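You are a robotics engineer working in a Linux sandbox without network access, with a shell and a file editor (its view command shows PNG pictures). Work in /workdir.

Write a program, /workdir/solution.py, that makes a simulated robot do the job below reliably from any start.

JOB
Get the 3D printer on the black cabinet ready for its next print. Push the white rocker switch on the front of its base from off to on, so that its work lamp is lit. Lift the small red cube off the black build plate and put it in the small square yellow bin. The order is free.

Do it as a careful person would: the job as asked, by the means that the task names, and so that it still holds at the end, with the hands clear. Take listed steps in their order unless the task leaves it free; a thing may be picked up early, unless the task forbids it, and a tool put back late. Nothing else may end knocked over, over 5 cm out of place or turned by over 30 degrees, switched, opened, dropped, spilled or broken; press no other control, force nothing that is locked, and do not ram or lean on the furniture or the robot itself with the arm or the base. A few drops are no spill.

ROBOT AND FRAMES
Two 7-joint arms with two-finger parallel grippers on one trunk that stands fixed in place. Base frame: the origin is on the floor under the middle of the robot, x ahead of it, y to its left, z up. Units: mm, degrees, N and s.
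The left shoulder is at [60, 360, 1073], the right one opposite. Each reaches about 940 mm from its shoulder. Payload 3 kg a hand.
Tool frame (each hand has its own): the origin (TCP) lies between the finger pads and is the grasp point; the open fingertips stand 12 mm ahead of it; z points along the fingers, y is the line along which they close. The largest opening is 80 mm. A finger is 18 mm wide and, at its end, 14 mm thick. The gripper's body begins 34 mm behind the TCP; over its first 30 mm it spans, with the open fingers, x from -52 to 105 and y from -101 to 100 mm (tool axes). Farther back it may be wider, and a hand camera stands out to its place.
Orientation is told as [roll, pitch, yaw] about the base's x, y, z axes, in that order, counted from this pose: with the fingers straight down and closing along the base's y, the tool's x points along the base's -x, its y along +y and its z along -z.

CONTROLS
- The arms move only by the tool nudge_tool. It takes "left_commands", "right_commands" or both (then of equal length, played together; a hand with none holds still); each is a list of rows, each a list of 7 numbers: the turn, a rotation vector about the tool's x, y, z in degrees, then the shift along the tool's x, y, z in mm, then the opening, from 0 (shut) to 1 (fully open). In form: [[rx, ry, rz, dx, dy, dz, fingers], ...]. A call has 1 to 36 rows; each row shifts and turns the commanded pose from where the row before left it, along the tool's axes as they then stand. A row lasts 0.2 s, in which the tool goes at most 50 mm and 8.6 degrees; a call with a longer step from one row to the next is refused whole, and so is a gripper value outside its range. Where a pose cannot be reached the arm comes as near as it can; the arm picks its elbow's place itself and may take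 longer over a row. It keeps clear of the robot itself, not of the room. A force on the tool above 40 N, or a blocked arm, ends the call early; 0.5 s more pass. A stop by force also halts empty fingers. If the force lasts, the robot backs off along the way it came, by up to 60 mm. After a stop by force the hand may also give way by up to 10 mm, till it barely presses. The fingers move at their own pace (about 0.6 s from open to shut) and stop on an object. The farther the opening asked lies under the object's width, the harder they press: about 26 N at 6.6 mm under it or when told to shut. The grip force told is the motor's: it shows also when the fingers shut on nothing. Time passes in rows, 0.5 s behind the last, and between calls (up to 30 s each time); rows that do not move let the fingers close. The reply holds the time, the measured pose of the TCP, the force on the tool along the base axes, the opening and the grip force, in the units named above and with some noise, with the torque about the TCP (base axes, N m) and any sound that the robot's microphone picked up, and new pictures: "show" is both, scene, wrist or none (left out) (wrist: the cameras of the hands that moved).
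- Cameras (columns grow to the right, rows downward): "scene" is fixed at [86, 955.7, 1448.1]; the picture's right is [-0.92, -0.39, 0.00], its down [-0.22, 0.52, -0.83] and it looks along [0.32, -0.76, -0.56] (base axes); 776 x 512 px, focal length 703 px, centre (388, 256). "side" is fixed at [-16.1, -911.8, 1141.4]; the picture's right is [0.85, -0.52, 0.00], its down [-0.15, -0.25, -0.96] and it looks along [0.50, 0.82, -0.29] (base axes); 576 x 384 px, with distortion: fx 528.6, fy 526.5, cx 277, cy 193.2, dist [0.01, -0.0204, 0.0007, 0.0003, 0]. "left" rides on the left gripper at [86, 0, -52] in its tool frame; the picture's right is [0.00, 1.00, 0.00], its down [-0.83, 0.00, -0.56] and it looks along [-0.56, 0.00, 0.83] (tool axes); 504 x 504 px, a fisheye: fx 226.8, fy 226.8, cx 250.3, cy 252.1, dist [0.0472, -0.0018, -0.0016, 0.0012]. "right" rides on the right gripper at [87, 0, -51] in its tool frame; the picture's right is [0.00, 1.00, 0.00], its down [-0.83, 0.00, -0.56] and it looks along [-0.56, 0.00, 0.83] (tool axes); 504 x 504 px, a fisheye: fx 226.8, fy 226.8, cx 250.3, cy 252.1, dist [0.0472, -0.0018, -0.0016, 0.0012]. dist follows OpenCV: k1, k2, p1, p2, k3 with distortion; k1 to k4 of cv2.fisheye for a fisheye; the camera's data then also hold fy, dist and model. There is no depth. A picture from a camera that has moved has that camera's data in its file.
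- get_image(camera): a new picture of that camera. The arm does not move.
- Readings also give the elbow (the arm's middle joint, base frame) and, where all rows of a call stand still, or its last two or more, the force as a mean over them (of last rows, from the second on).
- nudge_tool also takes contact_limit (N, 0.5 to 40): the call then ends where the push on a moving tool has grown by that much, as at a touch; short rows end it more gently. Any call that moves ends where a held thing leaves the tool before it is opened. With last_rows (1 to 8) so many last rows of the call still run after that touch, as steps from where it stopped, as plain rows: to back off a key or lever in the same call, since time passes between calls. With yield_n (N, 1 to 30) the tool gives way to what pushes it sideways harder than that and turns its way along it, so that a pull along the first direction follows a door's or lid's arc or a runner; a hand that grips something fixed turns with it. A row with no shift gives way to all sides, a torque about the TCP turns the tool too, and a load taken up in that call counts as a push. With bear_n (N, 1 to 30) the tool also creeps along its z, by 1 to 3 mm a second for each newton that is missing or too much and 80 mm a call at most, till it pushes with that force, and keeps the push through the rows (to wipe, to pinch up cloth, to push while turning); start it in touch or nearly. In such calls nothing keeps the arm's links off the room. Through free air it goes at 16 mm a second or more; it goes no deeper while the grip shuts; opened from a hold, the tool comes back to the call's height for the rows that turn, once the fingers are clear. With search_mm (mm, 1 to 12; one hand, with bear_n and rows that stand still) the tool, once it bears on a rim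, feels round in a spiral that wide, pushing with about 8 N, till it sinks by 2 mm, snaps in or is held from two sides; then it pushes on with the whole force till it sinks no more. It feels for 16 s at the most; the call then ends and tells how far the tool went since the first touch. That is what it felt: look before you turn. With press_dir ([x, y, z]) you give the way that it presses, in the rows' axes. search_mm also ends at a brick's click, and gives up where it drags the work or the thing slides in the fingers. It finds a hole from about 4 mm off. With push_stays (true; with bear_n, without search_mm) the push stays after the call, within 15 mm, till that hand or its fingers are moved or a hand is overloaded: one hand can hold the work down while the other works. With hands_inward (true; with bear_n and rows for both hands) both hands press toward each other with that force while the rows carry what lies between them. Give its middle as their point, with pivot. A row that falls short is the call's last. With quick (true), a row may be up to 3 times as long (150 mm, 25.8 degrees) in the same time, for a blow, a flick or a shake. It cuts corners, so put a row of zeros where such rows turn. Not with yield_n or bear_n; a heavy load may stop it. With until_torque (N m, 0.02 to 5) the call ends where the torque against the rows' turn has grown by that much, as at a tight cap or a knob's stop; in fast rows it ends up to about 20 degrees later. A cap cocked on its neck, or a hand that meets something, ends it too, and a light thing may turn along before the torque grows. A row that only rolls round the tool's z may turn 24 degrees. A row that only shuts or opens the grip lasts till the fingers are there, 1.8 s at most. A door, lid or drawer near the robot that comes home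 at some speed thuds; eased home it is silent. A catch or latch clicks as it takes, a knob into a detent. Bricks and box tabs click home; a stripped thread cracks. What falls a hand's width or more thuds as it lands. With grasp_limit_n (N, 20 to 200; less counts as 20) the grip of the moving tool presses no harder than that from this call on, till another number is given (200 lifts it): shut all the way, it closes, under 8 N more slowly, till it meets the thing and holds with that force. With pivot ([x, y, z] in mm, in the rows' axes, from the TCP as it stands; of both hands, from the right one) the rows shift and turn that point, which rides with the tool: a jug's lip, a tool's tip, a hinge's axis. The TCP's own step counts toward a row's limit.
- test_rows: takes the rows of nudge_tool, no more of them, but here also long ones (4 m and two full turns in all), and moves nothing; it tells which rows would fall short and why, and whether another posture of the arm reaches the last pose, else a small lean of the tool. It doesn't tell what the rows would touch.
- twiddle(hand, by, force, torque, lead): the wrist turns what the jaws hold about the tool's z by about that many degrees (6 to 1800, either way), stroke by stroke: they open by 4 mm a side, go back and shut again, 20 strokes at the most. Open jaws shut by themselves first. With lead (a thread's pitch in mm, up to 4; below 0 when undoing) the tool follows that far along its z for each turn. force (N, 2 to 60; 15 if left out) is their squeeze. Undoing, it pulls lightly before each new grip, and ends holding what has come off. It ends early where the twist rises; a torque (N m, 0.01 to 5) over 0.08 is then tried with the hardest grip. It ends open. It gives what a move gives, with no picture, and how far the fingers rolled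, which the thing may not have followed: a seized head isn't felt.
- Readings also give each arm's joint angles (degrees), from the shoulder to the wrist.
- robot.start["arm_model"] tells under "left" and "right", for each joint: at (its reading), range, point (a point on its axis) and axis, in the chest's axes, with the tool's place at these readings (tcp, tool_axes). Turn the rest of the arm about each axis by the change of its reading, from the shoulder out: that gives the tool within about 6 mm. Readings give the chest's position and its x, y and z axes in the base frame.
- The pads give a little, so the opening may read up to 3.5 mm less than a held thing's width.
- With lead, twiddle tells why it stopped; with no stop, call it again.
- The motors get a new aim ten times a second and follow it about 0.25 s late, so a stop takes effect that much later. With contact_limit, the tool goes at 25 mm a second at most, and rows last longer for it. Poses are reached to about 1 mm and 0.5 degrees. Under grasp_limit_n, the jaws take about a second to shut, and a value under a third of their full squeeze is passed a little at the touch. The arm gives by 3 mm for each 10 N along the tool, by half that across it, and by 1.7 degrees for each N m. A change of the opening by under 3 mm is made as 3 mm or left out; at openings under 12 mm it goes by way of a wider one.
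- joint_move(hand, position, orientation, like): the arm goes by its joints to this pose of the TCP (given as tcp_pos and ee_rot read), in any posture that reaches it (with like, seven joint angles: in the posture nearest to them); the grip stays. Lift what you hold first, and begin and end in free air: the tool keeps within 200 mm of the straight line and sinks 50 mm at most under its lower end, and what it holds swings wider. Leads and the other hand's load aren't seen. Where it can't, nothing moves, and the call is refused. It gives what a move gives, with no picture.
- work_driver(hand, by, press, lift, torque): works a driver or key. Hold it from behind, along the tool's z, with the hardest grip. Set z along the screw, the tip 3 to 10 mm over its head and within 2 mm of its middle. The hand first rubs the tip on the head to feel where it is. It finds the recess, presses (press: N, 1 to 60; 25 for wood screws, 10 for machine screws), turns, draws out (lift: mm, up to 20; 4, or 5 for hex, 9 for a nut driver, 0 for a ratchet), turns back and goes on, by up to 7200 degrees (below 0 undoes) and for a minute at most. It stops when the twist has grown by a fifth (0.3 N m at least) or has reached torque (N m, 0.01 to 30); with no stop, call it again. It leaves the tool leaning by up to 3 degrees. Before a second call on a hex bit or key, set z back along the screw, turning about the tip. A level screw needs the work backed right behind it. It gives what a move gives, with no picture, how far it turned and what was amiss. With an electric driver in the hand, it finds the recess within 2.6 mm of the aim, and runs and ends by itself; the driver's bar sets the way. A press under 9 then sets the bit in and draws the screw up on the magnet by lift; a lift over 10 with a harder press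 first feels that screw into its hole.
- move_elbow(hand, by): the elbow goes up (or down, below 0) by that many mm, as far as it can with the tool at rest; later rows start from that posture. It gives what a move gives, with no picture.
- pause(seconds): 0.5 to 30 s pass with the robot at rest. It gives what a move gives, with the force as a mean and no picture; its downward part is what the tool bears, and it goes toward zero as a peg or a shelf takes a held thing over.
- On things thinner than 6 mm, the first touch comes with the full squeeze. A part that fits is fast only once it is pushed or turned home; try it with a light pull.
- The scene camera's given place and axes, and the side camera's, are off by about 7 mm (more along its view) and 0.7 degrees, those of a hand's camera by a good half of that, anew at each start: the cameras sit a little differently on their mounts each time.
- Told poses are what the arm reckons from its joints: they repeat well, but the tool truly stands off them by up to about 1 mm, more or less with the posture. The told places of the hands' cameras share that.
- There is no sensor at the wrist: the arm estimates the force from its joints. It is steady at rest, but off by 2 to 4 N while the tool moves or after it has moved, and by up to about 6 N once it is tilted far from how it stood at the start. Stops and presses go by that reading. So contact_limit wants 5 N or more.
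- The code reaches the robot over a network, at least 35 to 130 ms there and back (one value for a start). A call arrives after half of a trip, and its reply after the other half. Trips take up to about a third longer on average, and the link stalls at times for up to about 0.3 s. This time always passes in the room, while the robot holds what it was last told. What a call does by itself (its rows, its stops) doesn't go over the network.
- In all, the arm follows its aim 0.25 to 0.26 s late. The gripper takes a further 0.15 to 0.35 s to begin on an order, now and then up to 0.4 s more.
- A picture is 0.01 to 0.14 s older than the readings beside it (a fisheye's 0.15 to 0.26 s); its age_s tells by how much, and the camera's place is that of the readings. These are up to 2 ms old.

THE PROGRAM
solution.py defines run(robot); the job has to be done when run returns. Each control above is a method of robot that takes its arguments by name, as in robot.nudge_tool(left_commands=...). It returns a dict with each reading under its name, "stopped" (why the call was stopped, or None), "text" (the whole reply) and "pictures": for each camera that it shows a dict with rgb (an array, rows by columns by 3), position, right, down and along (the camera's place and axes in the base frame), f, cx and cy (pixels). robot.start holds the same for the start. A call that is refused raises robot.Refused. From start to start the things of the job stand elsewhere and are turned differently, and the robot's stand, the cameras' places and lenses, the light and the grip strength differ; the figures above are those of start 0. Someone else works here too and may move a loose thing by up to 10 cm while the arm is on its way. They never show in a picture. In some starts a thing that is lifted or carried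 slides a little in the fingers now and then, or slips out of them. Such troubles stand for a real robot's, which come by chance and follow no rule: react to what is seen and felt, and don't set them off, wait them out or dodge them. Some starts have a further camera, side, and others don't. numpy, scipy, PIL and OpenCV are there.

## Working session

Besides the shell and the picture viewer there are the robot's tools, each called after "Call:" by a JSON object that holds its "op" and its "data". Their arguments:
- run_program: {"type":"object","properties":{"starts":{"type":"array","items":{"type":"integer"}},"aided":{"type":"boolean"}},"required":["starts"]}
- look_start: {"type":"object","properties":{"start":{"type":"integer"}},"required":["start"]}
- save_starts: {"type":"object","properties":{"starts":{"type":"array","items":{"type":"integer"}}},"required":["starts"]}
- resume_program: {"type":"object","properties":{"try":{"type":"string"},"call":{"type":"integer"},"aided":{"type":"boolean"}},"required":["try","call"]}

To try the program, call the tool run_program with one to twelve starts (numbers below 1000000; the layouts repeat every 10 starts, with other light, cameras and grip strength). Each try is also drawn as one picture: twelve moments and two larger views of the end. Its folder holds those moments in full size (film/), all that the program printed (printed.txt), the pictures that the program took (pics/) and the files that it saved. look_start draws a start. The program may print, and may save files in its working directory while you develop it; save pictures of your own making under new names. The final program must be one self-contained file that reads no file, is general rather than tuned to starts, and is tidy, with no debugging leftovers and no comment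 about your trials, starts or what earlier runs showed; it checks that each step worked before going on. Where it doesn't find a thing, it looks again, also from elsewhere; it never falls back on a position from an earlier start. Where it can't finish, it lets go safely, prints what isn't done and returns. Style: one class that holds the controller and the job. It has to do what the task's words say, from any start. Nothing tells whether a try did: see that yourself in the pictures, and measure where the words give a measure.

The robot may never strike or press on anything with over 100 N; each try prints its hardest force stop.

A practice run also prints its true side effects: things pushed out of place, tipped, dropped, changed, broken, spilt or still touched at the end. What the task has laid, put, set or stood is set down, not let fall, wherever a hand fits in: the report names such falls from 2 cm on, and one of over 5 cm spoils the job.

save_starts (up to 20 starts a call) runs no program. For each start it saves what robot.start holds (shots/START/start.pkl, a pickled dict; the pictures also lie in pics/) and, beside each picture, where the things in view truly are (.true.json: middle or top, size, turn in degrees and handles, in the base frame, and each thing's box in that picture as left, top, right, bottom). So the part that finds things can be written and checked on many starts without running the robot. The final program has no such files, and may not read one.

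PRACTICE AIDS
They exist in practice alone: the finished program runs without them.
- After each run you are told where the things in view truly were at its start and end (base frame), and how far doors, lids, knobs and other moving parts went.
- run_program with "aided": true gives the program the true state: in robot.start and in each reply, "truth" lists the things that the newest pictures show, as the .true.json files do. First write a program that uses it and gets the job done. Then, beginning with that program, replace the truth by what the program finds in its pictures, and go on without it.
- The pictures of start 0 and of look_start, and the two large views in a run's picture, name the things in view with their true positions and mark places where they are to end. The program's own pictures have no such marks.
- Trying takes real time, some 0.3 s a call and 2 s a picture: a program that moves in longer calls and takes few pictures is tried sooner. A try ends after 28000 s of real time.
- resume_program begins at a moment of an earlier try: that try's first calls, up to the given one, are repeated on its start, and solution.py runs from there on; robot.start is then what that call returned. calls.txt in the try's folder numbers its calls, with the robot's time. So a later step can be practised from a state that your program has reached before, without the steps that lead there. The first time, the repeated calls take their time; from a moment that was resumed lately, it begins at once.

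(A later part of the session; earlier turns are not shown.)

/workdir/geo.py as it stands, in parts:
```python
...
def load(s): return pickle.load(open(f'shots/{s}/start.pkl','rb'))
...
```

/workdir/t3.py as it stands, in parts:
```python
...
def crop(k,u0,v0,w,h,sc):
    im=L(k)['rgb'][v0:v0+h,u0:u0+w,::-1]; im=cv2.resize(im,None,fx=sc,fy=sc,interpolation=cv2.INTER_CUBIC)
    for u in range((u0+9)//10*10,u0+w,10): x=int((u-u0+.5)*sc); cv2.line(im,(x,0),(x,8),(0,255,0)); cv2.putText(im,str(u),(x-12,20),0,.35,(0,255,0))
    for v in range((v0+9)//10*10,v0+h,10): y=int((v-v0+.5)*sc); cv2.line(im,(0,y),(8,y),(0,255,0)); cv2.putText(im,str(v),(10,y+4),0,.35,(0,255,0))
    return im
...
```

Call:
{"op": "run_program", "data": {"starts": [46,54,53,20,61,62,77,78], "aided": true}}

```text
start 46: the program ran to its end; ended at 137 s after 105 calls; force stops 0; side effects: none; picture: runs/031_start46/film.png
truly, at the start (base frame, mm): three-d printer light switch middle [575.0, -200.0, 651.0], turned to -12.0 degrees (shut -12.0, open 12.0); test cube middle [763.0, -70.0, 747.0], turned -90.0 degrees; printed bin middle [605.0, 234.0, 620.0], turned 31.0 degrees; filament feed tube middle [744.0, -352.0, 1018.0]; print head middle [716.0, -220.0, 831.0], slid to -0.0 (shut -14.0, open 280.0); print head cable middle [727.0, -25.0, 905.0]; printer gantry middle [787.0, 8.0, 814.0], slid to -0.0 (shut -16.0, open 240.0); filament dryer dry button middle [721.0, -447.0, 812.0], slid to -0.0 (shut 0.0, open 3.0); three-d printer power switch middle [650.0, 136.0, 646.0], turned to 12.0 degrees (shut -12.0, open 12.0); three-d printer print button middle [596.0, -286.0, 665.0], slid to -0.0 (shut 0.0, open 3.0); filament spool middle [885.0, -462.0,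 879.0], turned -172.0 degrees; three-d printer file button middle [596.0, -324.0, 665.0], slid to -0.0 (shut 0.0, open 3.0); black camera lead middle [734.0, 219.0, 642.0]; three-d printer heat button middle [578.0, -286.0, 649.0], slid to -0.0 (shut 0.0, open 3.0); three-d printer purge button middle [578.0, -324.0, 649.0], slid to -0.0 (shut 0.0, open 3.0); orange camera lead middle [733.0, 217.0, 634.0]
truly, at the end (base frame, mm): three-d printer light switch middle [577.0, -200.0, 651.0], turned to 12.0 degrees (shut -12.0, open 12.0); test cube middle [605.0, 236.0, 616.0], turned -108.0 degrees; printed bin middle [606.0, 234.0, 620.0], turned 31.0 degrees; filament feed tube middle [744.0, -352.0, 1018.0]; soldering mat middle [455.0, -608.0, 763.0], turned -89.0 degrees; print head middle [716.0, -220.0, 831.0], slid to -0.0 (shut -14.0, open 280.0); three-d printer file button middle [596.0, -324.0, 665.0], slid to -0.0 (shut 0.0, open 3.0); filament dryer dry button middle [721.0, -447.0, 812.0], slid to -0.0 (shut 0.0, open 3.0); three-d printer print button middle [596.0, -286.0, 665.0], slid to -0.0 (shut 0.0, open 3.0); three-d printer purge button middle [578.0, -324.0, 649.0], slid to -0.0 (shut 0.0, open 3.0); three-d printer heat button middle [578.0, -286.0, 649.0], slid to -0.0 (shut 0.0, open 3.0); masking tape roll middle [533.0, -400.0, 620.0], turned 60.0 degrees; tape scrap middle [476.0, -237.0, 600.0], turned -15.0 degrees; three-d printer belt knob middle [491.0, -66.0, 672.0], turned to 135.0 degrees (shut 0.0, open 270.0)
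truly, parts that move: three-d printer light switch turns from -12 (shut) to 12 (open) degrees: -12 at the start, -12 to 12 on the way, 12 at the end; print head slides from -14 (shut) to 280 (open) mm: -0 at the start, -0 to -0 on the way, -0 at the end; printer gantry slides from -16 (shut) to 240 (open) mm: -0 at the start, -0 to -0 on the way, -0 at the end; filament dryer dry button slides from 0 (shut) to 3 (open) mm: -0 at the start, -0 to -0 on the way, -0 at the end; three-d printer power switch turns from -12 (shut) to 12 (open) degrees: 12 at the start, 12 to 12 on the way, 12 at the end; three-d printer print button slides from 0 (shut) to 3 (open) mm: -0 at the start, -0 to -0 on the way, -0 at the end; three-d printer file button slides from 0 (shut) to 3 (open) mm: -0 at the start, -0 to -0 on the way, -0 at the end; three-d printer heat button slides from 0 (shut) to 3 (open) mm: -0 at the start, -0 to -0 on the way, -0 at the end
Done.

start 54: the program ran to its end; ended at 145 s after 105 calls; force stops 0; side effects: none; picture: runs/031_start54/film.png
truly, at the start (base frame, mm): three-d printer light switch middle [575.0, -200.0, 651.0], turned to -12.0 degrees (shut -12.0, open 12.0); test cube middle [763.0, -70.0, 747.0], turned -90.0 degrees; printed bin middle [606.0, 263.0, 620.0], turned -10.0 degrees; filament feed tube middle [744.0, -352.0, 1018.0]; print head middle [716.0, -220.0, 831.0], slid to -0.0 (shut -14.0, open 280.0); filament dryer dry button middle [721.0, -447.0, 812.0], slid to -0.0 (shut 0.0, open 3.0); print head cable middle [727.0, -25.0, 905.0]; three-d printer file button middle [596.0, -324.0, 665.0], slid to -0.0 (shut 0.0, open 3.0); three-d printer print button middle [596.0, -286.0, 665.0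], slid to -0.0 (shut 0.0, open 3.0); three-d printer purge button middle [578.0, -324.0, 649.0], slid to -0.0 (shut 0.0, open 3.0); three-d printer heat button middle [578.0, -286.0, 649.0], slid to -0.0 (shut 0.0, open 3.0); printer gantry middle [787.0, 8.0, 814.0], slid to -0.0 (shut -16.0, open 240.0); filament dryer heat dial middle [716.0, -607.0, 812.0], turned to 0.0 degrees (shut 0.0, open 120.0); filament spool middle [885.0, -462.0, 879.0], turned -172.0 degrees; masking tape roll middle [533.0, -400.0, 620.0], turned 60.0 degrees; purge bin middle [725.0, -312.0, 660.0], turned -90.0 degrees
truly, at the end (base frame, mm): three-d printer light switch middle [577.0, -200.0, 651.0], turned to 12.0 degrees (shut -12.0, open 12.0); test cube middle [606.0, 265.0, 616.0], turned -140.0 degrees; printed bin middle [606.0, 263.0, 620.0], turned -10.0 degrees; filament feed tube middle [744.0, -352.0, 1018.0]; soldering mat middle [455.0, -608.0, 763.0], turned -89.0 degrees; print head middle [716.0, -220.0, 831.0], slid to -0.0 (shut -14.0, open 280.0); three-d printer file button middle [596.0, -324.0, 665.0], slid to -0.0 (shut 0.0, open 3.0); filament dryer dry button middle [721.0, -447.0, 812.0], slid to -0.0 (shut 0.0, open 3.0); three-d printer print button middle [596.0, -286.0, 665.0], slid to -0.0 (shut 0.0, open 3.0); three-d printer purge button middle [578.0, -324.0, 649.0], slid to -0.0 (shut 0.0, open 3.0); three-d printer heat button middle [578.0, -286.0, 649.0], slid to -0.0 (shut 0.0, open 3.0); masking tape roll middle [533.0, -400.0, 620.0], turned 60.0 degrees; tape scrap middle [476.0, -237.0, 600.0], turned -15.0 degrees; three-d printer belt knob middle [491.0, -66.0, 672.0], turned to 135.0 degrees (shut 0.0, open 270.0)
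truly, parts that move: three-d printer light switch turns from -12 (shut) to 12 (open) degrees: -12 at the start, -12 to 12 on the way, 12 at the end; print head slides from -14 (shut) to 280 (open) mm: -0 at the start, -0 to -0 on the way, -0 at the end; filament dryer dry button slides from 0 (shut) to 3 (open) mm: -0 at the start, -0 to -0 on the way, -0 at the end; three-d printer file button slides from 0 (shut) to 3 (open) mm: -0 at the start, -0 to -0 on the way, -0 at the end; three-d printer print button slides from 0 (shut) to 3 (open) mm: -0 at the start, -0 to -0 on the way, -0 at the end; three-d printer purge button slides from 0 (shut) to 3 (open) mm: -0 at the start, -0 to -0 on the way, -0 at the end; three-d printer heat button slides from 0 (shut) to 3 (open) mm: -0 at the start, -0 to -0 on the way, -0 at the end; printer gantry slides from -16 (shut) to 240 (open) mm: -0 at the start, -0 to -0 on the way, -0 at the end
Done.

start 53: the program ran to its end; ended at 177 s after 132 calls; force stops 0; side effects: none; picture: runs/031_start53/film.png
truly, at the start (base frame, mm): three-d printer light switch middle [575.0, -200.0, 651.0], turned to -12.0 degrees (shut -12.0, open 12.0); test cube middle [763.0, -70.0, 747.0], turned -90.0 degrees; printed bin middle [520.0, 284.0, 620.0], turned -6.0 degrees; filament feed tube middle [744.0, -352.0, 1018.0]; print head middle [716.0, -220.0, 831.0], slid to -0.0 (shut -14.0, open 280.0); print head cable middle [727.0, -25.0, 905.0]; filament dryer dry button middle [721.0, -447.0, 812.0], slid to -0.0 (shut 0.0, open 3.0); printer gantry middle [787.0, 8.0, 814.0], slid to -0.0 (shut -16.0, open 240.0); three-d printer file button middle [596.0, -324.0, 665.0], slid to -0.0 (shut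 0.0, open 3.0); three-d printer print button middle [596.0, -286.0, 665.0], slid to -0.0 (shut 0.0, open 3.0); three-d printer purge button middle [578.0, -324.0, 649.0], slid to -0.0 (shut 0.0, open 3.0); three-d printer heat button middle [578.0, -286.0, 649.0], slid to -0.0 (shut 0.0, open 3.0); three-d printer power switch middle [650.0, 136.0, 646.0], turned to 12.0 degrees (shut -12.0, open 12.0); soldering mat middle [455.0, -608.0, 763.0], turned -89.0 degrees; black camera lead middle [734.0, 219.0, 642.0]; masking tape roll middle [533.0, -400.0, 620.0], turned 60.0 degrees
truly, at the end (base frame, mm): three-d printer light switch middle [577.0, -200.0, 651.0], turned to 12.0 degrees (shut -12.0, open 12.0); test cube middle [520.0, 285.0, 616.0], turned -141.0 degrees; printed bin middle [521.0, 284.0, 620.0], turned -6.0 degrees; filament feed tube middle [744.0, -352.0, 1018.0]; soldering mat middle [455.0, -608.0, 763.0], turned -89.0 degrees; print head middle [716.0, -220.0, 831.0], slid to -0.0 (shut -14.0, open 280.0); magnetic hook middle [327.0, -480.0, 651.0], turned -90.0 degrees; three-d printer file button middle [596.0, -324.0, 665.0], slid to -0.0 (shut 0.0, open 3.0); filament dryer dry button middle [721.0, -447.0, 812.0], slid to -0.0 (shut 0.0, open 3.0); three-d printer print button middle [596.0, -286.0, 665.0], slid to -0.0 (shut 0.0, open 3.0); three-d printer purge button middle [578.0, -324.0, 649.0], slid to -0.0 (shut 0.0, open 3.0); magnetic hook middle [363.0, -436.0, 621.0], turned 180.0 degrees; three-d printer heat button middle [578.0, -286.0, 649.0], slid to -0.0 (shut 0.0, open 3.0); masking tape roll middle [533.0, -400.0, 620.0], turned 60.0 degrees; tape scrap middle [476.0, -237.0, 600.0], turned -15.0 degrees; magnetic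 hook middle [327.0, -468.0, 596.0], turned -90.0 degrees
truly, parts that move: three-d printer light switch turns from -12 (shut) to 12 (open) degrees: -12 at the start, -12 to 12 on the way, 12 at the end; print head slides from -14 (shut) to 280 (open) mm: -0 at the start, -0 to -0 on the way, -0 at the end; filament dryer dry button slides from 0 (shut) to 3 (open) mm: -0 at the start, -0 to -0 on the way, -0 at the end; printer gantry slides from -16 (shut) to 240 (open) mm: -0 at the start, -0 to -0 on the way, -0 at the end; three-d printer file button slides from 0 (shut) to 3 (open) mm: -0 at the start, -0 to -0 on the way, -0 at the end; three-d printer print button slides from 0 (shut) to 3 (open) mm: -0 at the start, -0 to -0 on the way, -0 at the end; three-d printer purge button slides from 0 (shut) to 3 (open) mm: -0 at the start, -0 to -0 on the way, -0 at the end; three-d printer heat button slides from 0 (shut) to 3 (open) mm: -0 at the start, -0 to -0 on the way, -0 at the end
Done.

start 20: the program ran to its end; ended at 144 s after 108 calls; force stops 1, the hardest at 40 N; side effects: none; picture: runs/031_start20/film.png
truly, at the start (base frame, mm): three-d printer light switch middle [575.0, -150.0, 651.0], turned to -12.0 degrees (shut -12.0, open 12.0); test cube middle [763.0, -20.0, 747.0], turned -90.0 degrees; printed bin middle [523.0, 334.0, 620.0], turned 85.0 degrees; filament feed tube middle [744.0, -302.0, 1018.0]; print head cable middle [727.0, 25.0, 905.0]; print head middle [716.0, -170.0, 831.0], slid to -0.0 (shut -14.0, open 280.0); filament dryer dry button middle [721.0, -397.0, 812.0], slid to -0.0 (shut 0.0, open 3.0); printer gantry middle [787.0, 58.0, 814.0], slid to -0.0 (shut -16.0, open 240.0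); three-d printer power switch middle [650.0, 186.0, 646.0], turned to 12.0 degrees (shut -12.0, open 12.0); black camera lead middle [734.0, 269.0, 642.0]; filament spool middle [885.0, -412.0, 879.0], turned -172.0 degrees; orange camera lead middle [733.0, 267.0, 634.0]; filament dryer heat dial middle [716.0, -557.0, 812.0], turned to 0.0 degrees (shut 0.0, open 120.0); three-d printer file button middle [596.0, -274.0, 665.0], slid to -0.0 (shut 0.0, open 3.0); three-d printer print button middle [596.0, -236.0, 665.0], slid to -0.0 (shut 0.0, open 3.0); tied coil of cable middle [729.0, 272.0, 607.0], turned -86.0 degrees
truly, at the end (base frame, mm): three-d printer light switch middle [577.0, -150.0, 651.0], turned to 12.0 degrees (shut -12.0, open 12.0); test cube middle [523.0, 334.0, 616.0], turned -140.0 degrees; printed bin middle [523.0, 334.0, 620.0], turned 85.0 degrees; soldering mat middle [455.0, -558.0, 763.0], turned -89.0 degrees; filament feed tube middle [744.0, -302.0, 1018.0]; magnetic hook middle [327.0, -430.0, 651.0], turned -90.0 degrees; filament dryer dry button middle [721.0, -397.0, 812.0], slid to -0.0 (shut 0.0, open 3.0); magnetic hook middle [363.0, -386.0, 621.0], turned 180.0 degrees; three-d printer file button middle [596.0, -274.0, 665.0], slid to -0.0 (shut 0.0, open 3.0); print head middle [716.0, -170.0, 831.0], slid to -0.0 (shut -14.0, open 280.0); three-d printer purge button middle [578.0, -274.0, 649.0], slid to -0.0 (shut 0.0, open 3.0); three-d printer print button middle [596.0, -236.0, 665.0], slid to -0.0 (shut 0.0, open 3.0); masking tape roll middle [533.0, -350.0, 620.0], turned 60.0 degrees; three-d printer heat button middle [578.0, -236.0, 649.0], slid to -0.0 (shut 0.0, open 3.0); magnetic hook middle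 [327.0, -418.0, 596.0], turned -90.0 degrees; tape scrap middle [476.0, -187.0, 600.0], turned -15.0 degrees
truly, parts that move: three-d printer light switch turns from -12 (shut) to 12 (open) degrees: -12 at the start, -12 to 12 on the way, 12 at the end; print head slides from -14 (shut) to 280 (open) mm: -0 at the start, -0 to -0 on the way, -0 at the end; filament dryer dry button slides from 0 (shut) to 3 (open) mm: -0 at the start, -0 to -0 on the way, -0 at the end; printer gantry slides from -16 (shut) to 240 (open) mm: -0 at the start, -0 to -0 on the way, -0 at the end; three-d printer power switch turns from -12 (shut) to 12 (open) degrees: 12 at the start, 12 to 12 on the way, 12 at the end; filament dryer heat dial turns from 0 (shut) to 120 (open) degrees: 0 at the start, 0 to 0 on the way, 0 at the end; three-d printer file button slides from 0 (shut) to 3 (open) mm: -0 at the start, -0 to -0 on the way, -0 at the end; three-d printer print button slides from 0 (shut) to 3 (open) mm: -0 at the start, -0 to -0 on the way, -0 at the end
Done.

start 61: the program ran to its end; ended at 147 s after 111 calls; force stops 0; side effects: none; picture: runs/031_start61/film.png
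truly, at the start (base frame, mm): three-d printer light switch middle [575.0, -100.0, 651.0], turned to -12.0 degrees (shut -12.0, open 12.0); test cube middle [763.0, 30.0, 747.0], turned -90.0 degrees; printed bin middle [584.0, 305.0, 620.0], turned -18.0 degrees; print head cable middle [727.0, 75.0, 905.0]; print head middle [716.0, -120.0, 831.0], slid to -0.0 (shut -14.0, open 280.0); filament feed tube middle [744.0, -252.0, 1018.0]; printer gantry middle [787.0, 108.0, 814.0], slid to -0.0 (shut -16.0, open 240.0); three-d printer print button middle [596.0, -186.0, 665.0], slid to -0.0 (shut 0.0, open 3.0); three-d printer power switch middle [650.0, 236.0, 646.0], turned to 12.0 degrees (shut -12.0, open 12.0); three-d printer file button middle [596.0, -224.0, 665.0], slid to -0.0 (shut 0.0, open 3.0); three-d printer heat button middle [578.0, -186.0, 649.0], slid to -0.0 (shut 0.0, open 3.0); three-d printer purge button middle [578.0, -224.0, 649.0], slid to -0.0 (shut 0.0, open 3.0); black camera lead middle [734.0, 319.0, 642.0]; orange camera lead middle [733.0, 317.0, 634.0]; masking tape roll middle [533.0, -300.0, 620.0], turned 60.0 degrees; three-d printer belt knob middle [491.0, 34.0, 672.0], turned to 135.0 degrees (shut 0.0, open 270.0)
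truly, at the end (base frame, mm): three-d printer light switch middle [577.0, -100.0, 651.0], turned to 11.9 degrees (shut -12.0, open 12.0); test cube middle [583.0, 306.0, 616.0], turned -149.0 degrees; printed bin middle [585.0, 305.0, 620.0], turned -18.0 degrees; soldering mat middle [455.0, -508.0, 763.0], turned -89.0 degrees; filament feed tube middle [744.0, -252.0, 1018.0]; magnetic hook middle [327.0, -380.0, 651.0], turned -90.0 degrees; filament dryer dry button middle [721.0, -347.0, 812.0], slid to -0.0 (shut 0.0, open 3.0); magnetic hook middle [363.0, -336.0, 621.0], turned 180.0 degrees; three-d printer file button middle [596.0, -224.0, 665.0], slid to -0.0 (shut 0.0, open 3.0); masking tape roll middle [533.0, -300.0, 620.0], turned 60.0 degrees; three-d printer purge button middle [578.0, -224.0, 649.0], slid to -0.0 (shut 0.0, open 3.0); filament dryer heat dial middle [716.0, -507.0, 812.0], turned to 0.0 degrees (shut 0.0, open 120.0); magnetic hook middle [327.0, -368.0, 596.0], turned -90.0 degrees; three-d printer print button middle [596.0, -186.0, 665.0], slid to -0.0 (shut 0.0, open 3.0); print head middle [716.0, -120.0, 831.0], slid to -0.0 (shut -14.0, open 280.0); three-d printer heat button middle [578.0, -186.0, 649.0], slid to -0.0 (shut 0.0, open 3.0)
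truly, parts that move: three-d printer light switch turns from -12 (shut) to 12 (open) degrees: -12 at the start, -12 to 11.9 on the way, 11.9 at the end; print head slides from -14 (shut) to 280 (open) mm: -0 at the start, -0 to -0 on the way, -0 at the end; printer gantry slides from -16 (shut) to 240 (open) mm: -0 at the start, -0 to -0 on the way, -0 at the end; three-d printer print button slides from 0 (shut) to 3 (open) mm: -0 at the start, -0 to -0 on the way, -0 at the end; three-d printer power switch turns from -12 (shut) to 12 (open) degrees: 12 at the start, 12 to 12 on the way, 12 at the end; three-d printer file button slides from 0 (shut) to 3 (open) mm: -0 at the start, -0 to -0 on the way, -0 at the end; three-d printer heat button slides from 0 (shut) to 3 (open) mm: -0 at the start, -0 to -0 on the way, -0 at the end; three-d printer purge button slides from 0 (shut) to 3 (open) mm: -0 at the start, -0 to -0 on the way, -0 at the end
Done.

start 62: the program ran to its end; ended at 141 s after 108 calls; force stops 0; side effects: none; picture: runs/031_start62/film.png
truly, at the start (base frame, mm): three-d printer light switch middle [575.0, -100.0, 651.0], turned to -12.0 degrees (shut -12.0, open 12.0); test cube middle [763.0, 30.0, 747.0], turned -90.0 degrees; printed bin middle [578.0, 340.0, 620.0], turned -114.0 degrees; filament feed tube middle [744.0, -252.0, 1018.0]; print head middle [716.0, -120.0, 831.0], slid to -0.0 (shut -14.0, open 280.0); filament dryer dry button middle [721.0, -347.0, 812.0], slid to -0.0 (shut 0.0, open 3.0); print head cable middle [727.0, 75.0, 905.0]; filament spool middle [885.0, -362.0, 879.0], turned -172.0 degrees; three-d printer file button middle [596.0, -224.0, 665.0], slid to -0.0 (shut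 0.0, open 3.0); three-d printer print button middle [596.0, -186.0, 665.0], slid to -0.0 (shut 0.0, open 3.0); three-d printer purge button middle [578.0, -224.0, 649.0], slid to -0.0 (shut 0.0, open 3.0); filament dryer heat dial middle [716.0, -507.0, 812.0], turned to 0.0 degrees (shut 0.0, open 120.0); three-d printer heat button middle [578.0, -186.0, 649.0], slid to -0.0 (shut 0.0, open 3.0); filament spool middle [885.0, -442.0, 879.0], turned -172.0 degrees; printer gantry middle [787.0, 108.0, 814.0], slid to -0.0 (shut -16.0, open 240.0); filament dryer lid middle [883.0, -481.0, 940.0], turned to -0.0 degrees (shut 0.0, open 95.0)
truly, at the end (base frame, mm): three-d printer light switch middle [577.0, -100.0, 651.0], turned to 12.0 degrees (shut -12.0, open 12.0); test cube middle [579.0, 345.0, 616.0], turned -160.0 degrees; printed bin middle [578.0, 340.0, 620.0], turned -114.0 degrees; soldering mat middle [455.0, -508.0, 763.0], turned -89.0 degrees; filament feed tube middle [744.0, -252.0, 1018.0]; filament dryer dry button middle [721.0, -347.0, 812.0], slid to -0.0 (shut 0.0, open 3.0); magnetic hook middle [363.0, -336.0, 621.0], turned -180.0 degrees; three-d printer file button middle [596.0, -224.0, 665.0], slid to -0.0 (shut 0.0, open 3.0); masking tape roll middle [533.0, -300.0, 620.0], turned 60.0 degrees; three-d printer purge button middle [578.0, -224.0, 649.0], slid to -0.0 (shut 0.0, open 3.0); filament dryer heat dial middle [716.0, -507.0, 812.0], turned to 0.0 degrees (shut 0.0, open 120.0); three-d printer print button middle [596.0, -186.0, 665.0], slid to -0.0 (shut 0.0, open 3.0); print head middle [716.0, -120.0, 831.0], slid to -0.0 (shut -14.0, open 280.0); three-d printer heat button middle [578.0, -186.0, 649.0], slid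 to -0.0 (shut 0.0, open 3.0); print head cable middle [727.0, 75.0, 905.0]; filament dryer hook latch middle [715.0, -600.0, 842.0], turned to 0.0 degrees (shut 0.0, open 70.0)
truly, parts that move: three-d printer light switch turns from -12 (shut) to 12 (open) degrees: -12 at the start, -12 to 12 on the way, 12 at the end; print head slides from -14 (shut) to 280 (open) mm: -0 at the start, -0 to -0 on the way, -0 at the end; filament dryer dry button slides from 0 (shut) to 3 (open) mm: -0 at the start, -0 to -0 on the way, -0 at the end; three-d printer file button slides from 0 (shut) to 3 (open) mm: -0 at the start, -0 to -0 on the way, -0 at the end; three-d printer print button slides from 0 (shut) to 3 (open) mm: -0 at the start, -0 to -0 on the way, -0 at the end; three-d printer purge button slides from 0 (shut) to 3 (open) mm: -0 at the start, -0 to -0 on the way, -0 at the end; filament dryer heat dial turns from 0 (shut) to 120 (open) degrees: 0 at the start, 0 to 0 on the way, 0 at the end; three-d printer heat button slides from 0 (shut) to 3 (open) mm: -0 at the start, -0 to -0 on the way, -0 at the end
Done.

start 77: the program ran to its end; ended at 144 s after 109 calls; force stops 0; side effects: none; picture: runs/031_start77/film.png
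truly, at the start (base frame, mm): three-d printer light switch middle [575.0, -200.0, 651.0], turned to -12.0 degrees (shut -12.0, open 12.0); test cube middle [763.0, -70.0, 747.0], turned -90.0 degrees; printed bin middle [532.0, 250.0, 620.0], turned -143.0 degrees; filament feed tube middle [744.0, -352.0, 1018.0]; print head cable middle [727.0, -25.0, 905.0]; print head middle [716.0, -220.0, 831.0], slid to -0.0 (shut -14.0, open 280.0); printer gantry middle [787.0, 8.0, 814.0], slid to -0.0 (shut -16.0, open 240.0); filament dryer dry button middle [721.0, -447.0, 812.0], slid to -0.0 (shut 0.0, open 3.0); three-d printer print button middle [596.0, -286.0, 665.0], slid to -0.0 (shut 0.0, open 3.0); three-d printer power switch middle [650.0, 136.0, 646.0], turned to 12.0 degrees (shut -12.0, open 12.0); three-d printer file button middle [596.0, -324.0, 665.0], slid to -0.0 (shut 0.0, open 3.0); three-d printer heat button middle [578.0, -286.0, 649.0], slid to -0.0 (shut 0.0, open 3.0); black camera lead middle [734.0, 219.0, 642.0]; three-d printer purge button middle [578.0, -324.0, 649.0], slid to -0.0 (shut 0.0, open 3.0); orange camera lead middle [733.0, 217.0, 634.0]; three-d printer belt knob middle [491.0, -66.0, 672.0], turned to 135.0 degrees (shut 0.0, open 270.0)
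truly, at the end (base frame, mm): three-d printer light switch middle [577.0, -200.0, 651.0], turned to 12.0 degrees (shut -12.0, open 12.0); test cube middle [532.0, 251.0, 616.0], turned -99.0 degrees; printed bin middle [533.0, 250.0, 620.0], turned -143.0 degrees; filament feed tube middle [744.0, -352.0, 1018.0]; soldering mat middle [455.0, -608.0, 763.0], turned -89.0 degrees; print head middle [716.0, -220.0, 831.0], slid to -0.0 (shut -14.0, open 280.0); magnetic hook middle [327.0, -480.0, 651.0], turned -90.0 degrees; three-d printer file button middle [596.0, -324.0, 665.0], slid to -0.0 (shut 0.0, open 3.0); filament dryer dry button middle [721.0, -447.0, 812.0], slid to -0.0 (shut 0.0, open 3.0); three-d printer print button middle [596.0, -286.0, 665.0], slid to -0.0 (shut 0.0, open 3.0); three-d printer purge button middle [578.0, -324.0, 649.0], slid to -0.0 (shut 0.0, open 3.0); magnetic hook middle [363.0, -436.0, 621.0], turned -180.0 degrees; three-d printer heat button middle [578.0, -286.0, 649.0], slid to -0.0 (shut 0.0, open 3.0); masking tape roll middle [533.0, -400.0, 620.0], turned 60.0 degrees; tape scrap middle [476.0, -237.0, 600.0], turned -15.0 degrees; magnetic hook middle [327.0, -468.0, 596.0], turned -90.0 degrees
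truly, parts that move: three-d printer light switch turns from -12 (shut) to 12 (open) degrees: -12 at the start, -12 to 12 on the way, 12 at the end; print head slides from -14 (shut) to 280 (open) mm: -0 at the start, -0 to -0 on the way, -0 at the end; printer gantry slides from -16 (shut) to 240 (open) mm: -0 at the start, -0 to -0 on the way, -0 at the end; filament dryer dry button slides from 0 (shut) to 3 (open) mm: -0 at the start, -0 to -0 on the way, -0 at the end; three-d printer print button slides from 0 (shut) to 3 (open) mm: -0 at the start, -0 to -0 on the way, -0 at the end; three-d printer power switch turns from -12 (shut) to 12 (open) degrees: 12 at the start, 12 to 12 on the way, 12 at the end; three-d printer file button slides from 0 (shut) to 3 (open) mm: -0 at the start, -0 to -0 on the way, -0 at the end; three-d printer heat button slides from 0 (shut) to 3 (open) mm: -0 at the start, -0 to -0 on the way, -0 at the end
Done.

start 78: the program ran to its end; ended at 159 s after 120 calls; force stops 1, the hardest at 40 N; side effects: none; picture: runs/031_start78/film.png
truly, at the start (base frame, mm): three-d printer light switch middle [575.0, -150.0, 651.0], turned to -12.0 degrees (shut -12.0, open 12.0); test cube middle [763.0, -20.0, 747.0], turned -90.0 degrees; printed bin middle [540.0, 230.0, 620.0], turned -121.0 degrees; filament feed tube middle [744.0, -302.0, 1018.0]; print head middle [716.0, -170.0, 831.0], slid to -0.0 (shut -14.0, open 280.0); filament dryer dry button middle [721.0, -397.0, 812.0], slid to -0.0 (shut 0.0, open 3.0); print head cable middle [727.0, 25.0, 905.0]; printer gantry middle [787.0, 58.0, 814.0], slid to -0.0 (shut -16.0, open 240.0); filament spool middle [885.0, -412.0, 879.0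], turned -172.0 degrees; three-d printer power switch middle [650.0, 186.0, 646.0], turned to 12.0 degrees (shut -12.0, open 12.0); three-d printer file button middle [596.0, -274.0, 665.0], slid to -0.0 (shut 0.0, open 3.0); three-d printer print button middle [596.0, -236.0, 665.0], slid to -0.0 (shut 0.0, open 3.0); filament dryer heat dial middle [716.0, -557.0, 812.0], turned to 0.0 degrees (shut 0.0, open 120.0); black camera lead middle [734.0, 269.0, 642.0]; filament spool middle [885.0, -492.0, 879.0], turned -172.0 degrees; orange camera lead middle [733.0, 267.0, 634.0]
truly, at the end (base frame, mm): three-d printer light switch middle [577.0, -150.0, 651.0], turned to 12.0 degrees (shut -12.0, open 12.0); test cube middle [540.0, 243.0, 616.0], turned -170.0 degrees; printed bin middle [540.0, 230.0, 620.0], turned -121.0 degrees; soldering mat middle [455.0, -558.0, 763.0], turned -89.0 degrees; filament feed tube middle [744.0, -302.0, 1018.0]; magnetic hook middle [327.0, -430.0, 651.0], turned -90.0 degrees; filament dryer dry button middle [721.0, -397.0, 812.0], slid to -0.0 (shut 0.0, open 3.0); magnetic hook middle [363.0, -386.0, 621.0], turned 180.0 degrees; print head middle [716.0, -170.0, 831.0], slid to -0.0 (shut -14.0, open 280.0); three-d printer file button middle [596.0, -274.0, 665.0], slid to -0.0 (shut 0.0, open 3.0); three-d printer purge button middle [578.0, -274.0, 649.0], slid to -0.0 (shut 0.0, open 3.0); three-d printer print button middle [596.0, -236.0, 665.0], slid to -0.0 (shut 0.0, open 3.0); masking tape roll middle [533.0, -350.0, 620.0], turned 60.0 degrees; three-d printer heat button middle [578.0, -236.0, 649.0], slid to -0.0 (shut 0.0, open 3.0); magnetic hook middle [327.0, -418.0, 596.0], turned -90.0 degrees;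 tape scrap middle [476.0, -187.0, 600.0], turned -15.0 degrees
truly, parts that move: three-d printer light switch turns from -12 (shut) to 12 (open) degrees: -12 at the start, -12 to 12 on the way, 12 at the end; print head slides from -14 (shut) to 280 (open) mm: -0 at the start, -0 to -0 on the way, -0 at the end; filament dryer dry button slides from 0 (shut) to 3 (open) mm: -0 at the start, -0 to -0 on the way, -0 at the end; printer gantry slides from -16 (shut) to 240 (open) mm: -0 at the start, -0 to -0 on the way, -0 at the end; three-d printer power switch turns from -12 (shut) to 12 (open) degrees: 12 at the start, 12 to 12 on the way, 12 at the end; three-d printer file button slides from 0 (shut) to 3 (open) mm: -0 at the start, -0 to -0 on the way, -0 at the end; three-d printer print button slides from 0 (shut) to 3 (open) mm: -0 at the start, -0 to -0 on the way, -0 at the end; filament dryer heat dial turns from 0 (shut) to 120 (open) degrees: 0 at the start, 0 to 0 on the way, 0 at the end
Done.
```

```bash
cd /workdir && cp job.py job_031.py; python sm.py 031; grep -h -B3 -A4 "passed its limit" runs/031_start20/log.txt runs/031_start78/log.txt | cut -c1-220
```

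```text
031_start20 press[-2.2, -129.9, 68.3] | orgTrue [577.3, -19.4, 599.9] yaw 0.04 | cube[764.7, -20.9, 746.8] | bed 72.1 | cube[692.4, -21.2, 746.8] | grasp R20/-1 False | firm=True | lower R10/-50 dz=1 gap 24.5 | cube[526.5, 330.0, 611.5] | FORCE | bed 10.4
031_start46 press[-2.7, -129.4, 69.3] | orgTrue [575.4, -69.9, 600.1] yaw 0.59 | cube[763.9, -68.7, 747.0] | bed 71.7 | cube[693.6, -69.9, 747.0] | grasp R20/2 False | firm=True | lower R10/-20 dz=1 gap 24.4 | cube[610.4, 235.2, 611.6] | bed 9.9
031_start53 press[-1.4, -129.5, 68.0] | orgTrue [577.2, -69.7, 600.4] yaw -0.11 | cube[762.9, -69.9, 747.3] | bed 71.1 | cube[695.0, -70.1, 747.3] | grasp R20/0 False | firm=True | lower R10/-50 dz=3 gap 24.5 | cube[522.9, 281.2, 611.9] | bed 12.4
031_start54 press[-2.7, -130.1, 68.6] | orgTrue [577.0, -70.0, 600.1] yaw 0.35 | cube[763.8, -69.9, 747.0] | bed 72.3 | cube[693.0, -70.6, 747.0] | grasp R20/-1 False | firm=True | lower R10/-50 dz=2 gap 24.6 | cube[609.2, 261.5, 611.6] | bed 8.7
031_start61 press[-2.9, -130.1, 69.3] | orgTrue [575.0, 29.4, 600.2] yaw 0.75 | cube[765.3, 29.6, 747.1] | bed 70.9 | cube[691.2, 28.6, 747.1] | grasp R20/-2 False | firm=True | lower R10/-60 dz=1 gap 24.2 | cube[585.2, 302.2, 611.7] | bed 8.1
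031_start62 press[-2.6, -129.0, 69.7] | orgTrue [577.1, 30.1, 600.5] yaw -0.16 | cube[767.5, 30.9, 747.4] | bed 73.0 | cube[691.5, 30.1, 747.4] | grasp R20/0 False | firm=True | lower R0/-70 dz=1 gap 24.5 | cube[581.2, 342.5, 612.0] | bed 9.3
031_start77 press[-1.7, -130.2, 68.4] | orgTrue [574.6, -69.9, 600.2] yaw 0.58 | cube[765.4, -69.5, 747.1] | bed 71.6 | cube[691.6, -70.2, 747.1] | grasp R20/-1 False | firm=True | lower R10/-10 dz=2 gap 24.3 | cube[536.8, 250.3, 611.7] | bed 10.0
031_start78 press[-1.4, -129.6, 69.9] | orgTrue [576.7, -19.8, 600.2] yaw -0.34 | cube[766.8, -19.9, 747.1] | bed 72.6 | cube[676.2, -82.1, 747.1] | grasp R35/1 False | firm=True | lower R0/-80 dz=-1 gap 25.1 | cube[540.3, 241.9, 611.7] | FORCE | bed 15.0
      NUDGE stopped in row 7 (left hand): the force on the tool changed by as much as was asked; the commanded pose now li | 
[129] feel['left', [[70.7, 0.0, 142.4], 'R40/0'], 2.0, 6] -> True at [[70.6, 0.4, 149.5], 'R40/0'] gap 0.0 F [1.2, 1.7, 1.0]
      TRUTH print bed ([786.0, -19.0, 725.0], None, 70.3)
      NUDGE stopped in row 14 (left hand): the force on the tool passed its limit at 40 N (the readings are from after the | 
      TRUTH build plate ([835.0, -20.0, 733.0], -90.0, None)
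      TRUTH print bed ([847.0, -19.0, 725.0], None, 9.1)
[134] feel['left', [[134.9, 0.5, 149.3], 'R40/0'], 5.0, 16] -> True at [[135.1, -1.1, 149.6], 'R40/0'] gap 9.9 F [0.6, 0.2, -0.9]
[139] travel['left', [[52.2, 20.0, 290.0], 'R15/0']] -> True
--
[146] feel['left', [[119.8, 0.0, 142.4], 'R40/0'], 2.0, 6] -> True at [[119.6, -0.7, 149.8], 'R40/0'] gap 0.0 F [1.0, 0.9, 1.1]
      TRUTH build plate ([822.0, -20.0, 733.0], -90.0, None)
      TRUTH print bed ([834.0, -19.0, 725.0], None, 22.6)
      NUDGE stopped in row 4 (left hand): the force on the tool passed its limit at 40 N (the readings are from after the  | 
      TRUTH build plate ([828.0, -21.0, 733.0], -90.0, None)
      TRUTH print bed ([841.0, -19.0, 725.0], None, 15.3)
[149] feel['left', [[135.8, -0.6, 149.7], 'R40/0'], 5.0, 16] -> True at [[127.1, -1.1, 149.8], 'R40/0'] gap 0.0 F [2.2, 1.2, 0.6]
[154] travel['left', [[44.3, 20.0, 290.0], 'R15/0']] -> True
```

```bash
cd /workdir && python - <<'E'
import glob,re,json
for d in sorted(glob.glob('runs/0[1-3]*_start*')):
    try: L=open(d+'/log.txt').read().split('\n')
    except: continue
    if d[5:8] in ('024','025','026','027','028','029'): continue
    placed=False
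    for i,l in enumerate(L):
        if 'move_cube[] -> True' in l: placed=True
        if 'NUDGE' in l and 'passed its limit' in l:
            nxt=[x for x in L[i+1:i+12] if x.startswith('[')][0]
            print(d[5:],'restore' if placed else 'out',nxt[:170])
E
python - <<'E'
import json,glob
seen=set()
for f in glob.glob('/workdir/shots/0/pics/*.true.json')+glob.glob('/workdir/shots/1/pics/*.true.json'):
    t=json.load(open(f)); t=t['things'] if isinstance(t,dict) else t
    for x in t:
        if x['name'] in ('print bed','build plate') and x['name'] not in seen: seen.add(x['name']); print(x)
E
```

```text
015_start3 restore [170] travel['left', [[-15.4, 20.0, 290.0], 'R15/0']] -> True
015_start3 restore [183] travel['left', [[56.4, 20.0, 290.0], 'R15/0']] -> True
021_start20 restore [126] feel['left', [[139.8, 0.0, 149.6], 'R38/0'], 5.0, 16] -> True at [[113.3, 0.5, 149.8], 'R38/0'] gap 9.9 F [2.9, -1.0, 0.2]
021_start20 restore [140] feel['left', [[139.3, 0.7, 149.8], 'R38/0'], 5.0, 16] -> True at [[116.6, -0.1, 149.7], 'R38/0'] gap 0.0 F [-0.4, 1.2, -0.3]
021_start29 out [58] feel['left', [[147.7, 40.5, 142.3], 'R38/0'], 2.0, 6] -> True at [[144.6, 40.4, 148.9], 'R38/0'] gap 10.0 F [-1.1, 0.2, 0.6]
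023_start46 out [56] feel['left', [[150.1, 41.0, 142.3], 'R38/0'], 2.0, 6] -> True at [[144.5, 41.4, 149.6], 'R38/0'] gap 4.2 F [0.1, -0.2, -0.2]
030_start61 restore [119] feel['left', [[87.5, 0.0, 142.4], 'R40/0'], 2.0, 6] -> True at [[88.2, 0.2, 147.7], 'R40/0'] gap 9.2 F [2.2, 0.0, 0.2]
030_start61 restore [122] feel['left', [[135.0, 0.4, 147.4], 'R40/0'], 5.0, 16] -> True at [[97.0, -0.6, 147.7], 'R40/0'] gap 0.0 F [1.2, -1.0, 0.3]
031_start20 restore [134] feel['left', [[134.9, 0.5, 149.3], 'R40/0'], 5.0, 16] -> True at [[135.1, -1.1, 149.6], 'R40/0'] gap 9.9 F [0.6, 0.2, -0.9]
031_start78 restore [149] feel['left', [[135.8, -0.6, 149.7], 'R40/0'], 5.0, 16] -> True at [[127.1, -1.1, 149.8], 'R40/0'] gap 0.0 F [2.2, 1.2, 0.6]
```

View /workdir/runs/031_start20/film.png

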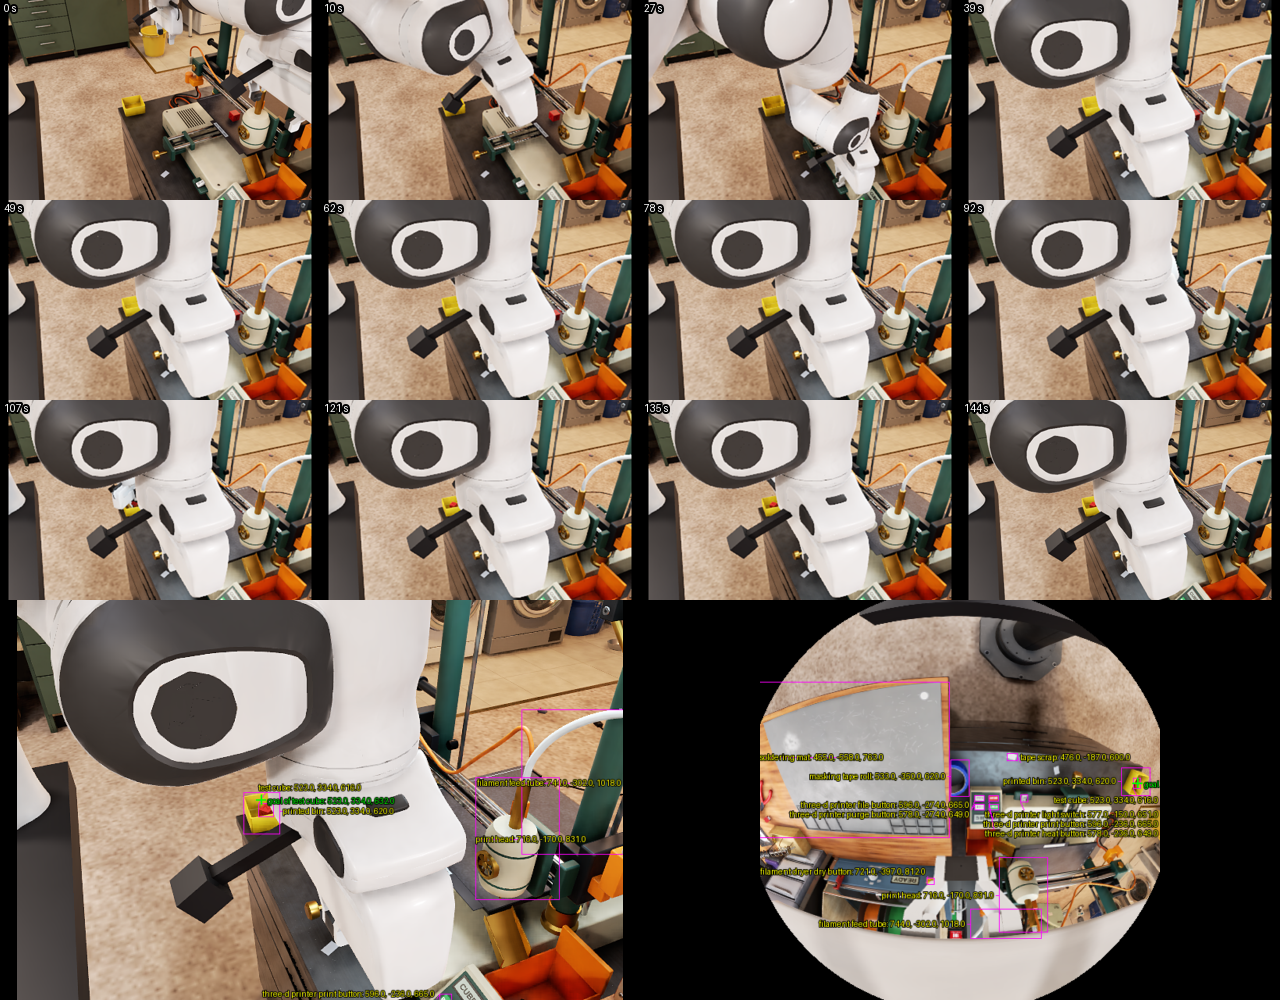

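```bash
cd /workdir && ls runs/031_start20/pics | head -60; grep -n "get_image" runs/031_start20/calls.txt | cut -c1-100; python - <<'E'
import json,glob
seen=set()
for f in glob.glob('/workdir/shots/*/pics/*.true.json'):
    t=json.load(open(f)); t=t['things'] if isinstance(t,dict) else t
    for x in t:
        if ('bed' in x['name'] or 'plate' in x['name']) and x['name'] not in seen: seen.add(x['name']); print(x)
E
cat exp4.py
```

```text
000_left.json
000_left.png
000_right.json
000_right.png
000_scene.json
000_scene.png
000_side.json
000_side.png
003_left.json
003_left.png
004_right.json
004_right.png
005_left.json
005_left.png
006_right.json
006_right.png
013_right.json
013_right.png
016_right.json
016_right.png
018_right.json
018_right.png
026_right.json
026_right.png
031_left.json
031_left.png
034_left.json
034_left.png
038_left.json
038_left.png
039_left.json
039_left.png
043_left.json
043_left.png
046_left.json
046_left.png
049_left.json
049_left.png
053_left.json
053_left.png
068_left.json
068_left.png
071_left.json
071_left.png
074_left.json
074_left.png
077_left.json
077_left.png
081_left.json
081_left.png
086_left.json
086_left.png
092_left.json
092_left.png
095_left.json
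095_left.png
100_left.json
100_left.png
101_left.json
101_left.png
3:3 4.5 s get_image
4:4 4.7 s get_image
5:5 5.0 s get_image
6:6 5.1 s get_image
11:11 14.3 s get_image
13:13 16.2 s get_image
15:15 17.7 s get_image
21:21 33.6 s get_image
25:25 40.6 s get_image
28:28 43.9 s get_image
31:31 45.5 s get_image
32:32 45.8 s get_image
35:35 49.5 s get_image
38:38 51.6 s get_image
41:41 53.2 s get_image
44:44 56.2 s get_image
56:56 76.4 s get_image
58:58 78.4 s get_image
61:61 80.3 s get_image
64:64 81.9 s get_image
67:67 83.7 s get_image
71:71 91.7 s get_image
76:76 101.0 s get_image
78:78 106.9 s get_image
82:82 113.0 s get_image
83:83 113.2 s get_image
86:86 116.0 s get_image
89:89 117.7 s get_image
92:92 121.3 s get_image
104:104 139.0 s get_image
{'name': 'build plate', 'centre': [844.0, -70.0, 733.0], 'size': [298.0, 316.0, 2.0], 'yaw': -90.0, 'tilt': 0, 'foot_top_z': [733.0, 734.0], 'box': [357, 212, 578, 279]}
{'name': 'print bed', 'centre': [857.0, -69.0, 725.0], 'moves': 'slides', 'axis': [-1.0, 0.0, 0.0], 'now': 0.0, 'shut_open': [0.0, 270.0], 'box': [359, 222, 578, 283]}

def run(robot):
    np.set_printoptions(precision=1,suppress=True)
    J=PrinterJob(robot); J.origin=np.array([576,-20,600.]); J.gap={'left':48.,'right':0.}; J.bed=0
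    def T(tag):
        J.state.update(robot.get_image(camera='left'))
        t=J.state.get('truth'); t=t['things'] if isinstance(t,dict) else t
        print(str(tag)[:60],J.pose('left')[0],'gap',J.state['left_finger_gap'],'F',J.state['left_contact_force'],[x['centre'] for x in t if x['name'] in('test cube',)])
    R=J.aim(6); p=np.array([55,4,112.])
    print(J.travel('left',(p+45*UP,R)))
    for g in (48.,38.,32.):
        J.set_gap('left',g)
        T(J.feel('left',(p-15*UP,R),2,6)); J.move('left',[(p+12*UP,R)],4)
    J.move('left',[(p,R)],4); J.set_gap('left',0.); T('shut')
    J.move('left',[(p+55*UP,R)],6); T('lift')
    J.move('left',[(np.array([20,200,160.]),J.aim(10,-40))],18); T('carry')
```

```bash
cd /workdir && python - <<'E'
from PIL import Image
import glob
fs=['046','049','071','074']
W=Image.new('RGB',(1400,1400))
for i,f in enumerate(fs):
    im=Image.open(f'runs/031_start20/pics/{f}_left.png').crop((100,60,400,360)).resize((700,700),Image.LANCZOS)
    W.paste(im,((i%2)*700,(i//2)*700))
W.save('v1.png')
E
sed -n 88,108p runs/031_start20/calls.txt | cut -c1-120
```

```text
88 117.6 s nudge_tool
89 117.7 s get_image
90 118.0 s test_rows
91 121.2 s nudge_tool
92 121.3 s get_image
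93 123.3 s nudge_tool
94 123.5 s test_rows
95 125.3 s nudge_tool
96 126.6 s nudge_tool
97 128.6 s nudge_tool
98 130.2 s nudge_tool
99 133.9 s nudge_tool
100 135.5 s nudge_tool
101 137.0 s nudge_tool
102 137.2 s test_rows
103 138.9 s nudge_tool
104 139.0 s get_image
105 139.3 s test_rows
106 142.9 s nudge_tool
107 143.0 s test_rows
108 143.9 s nudge_tool
```

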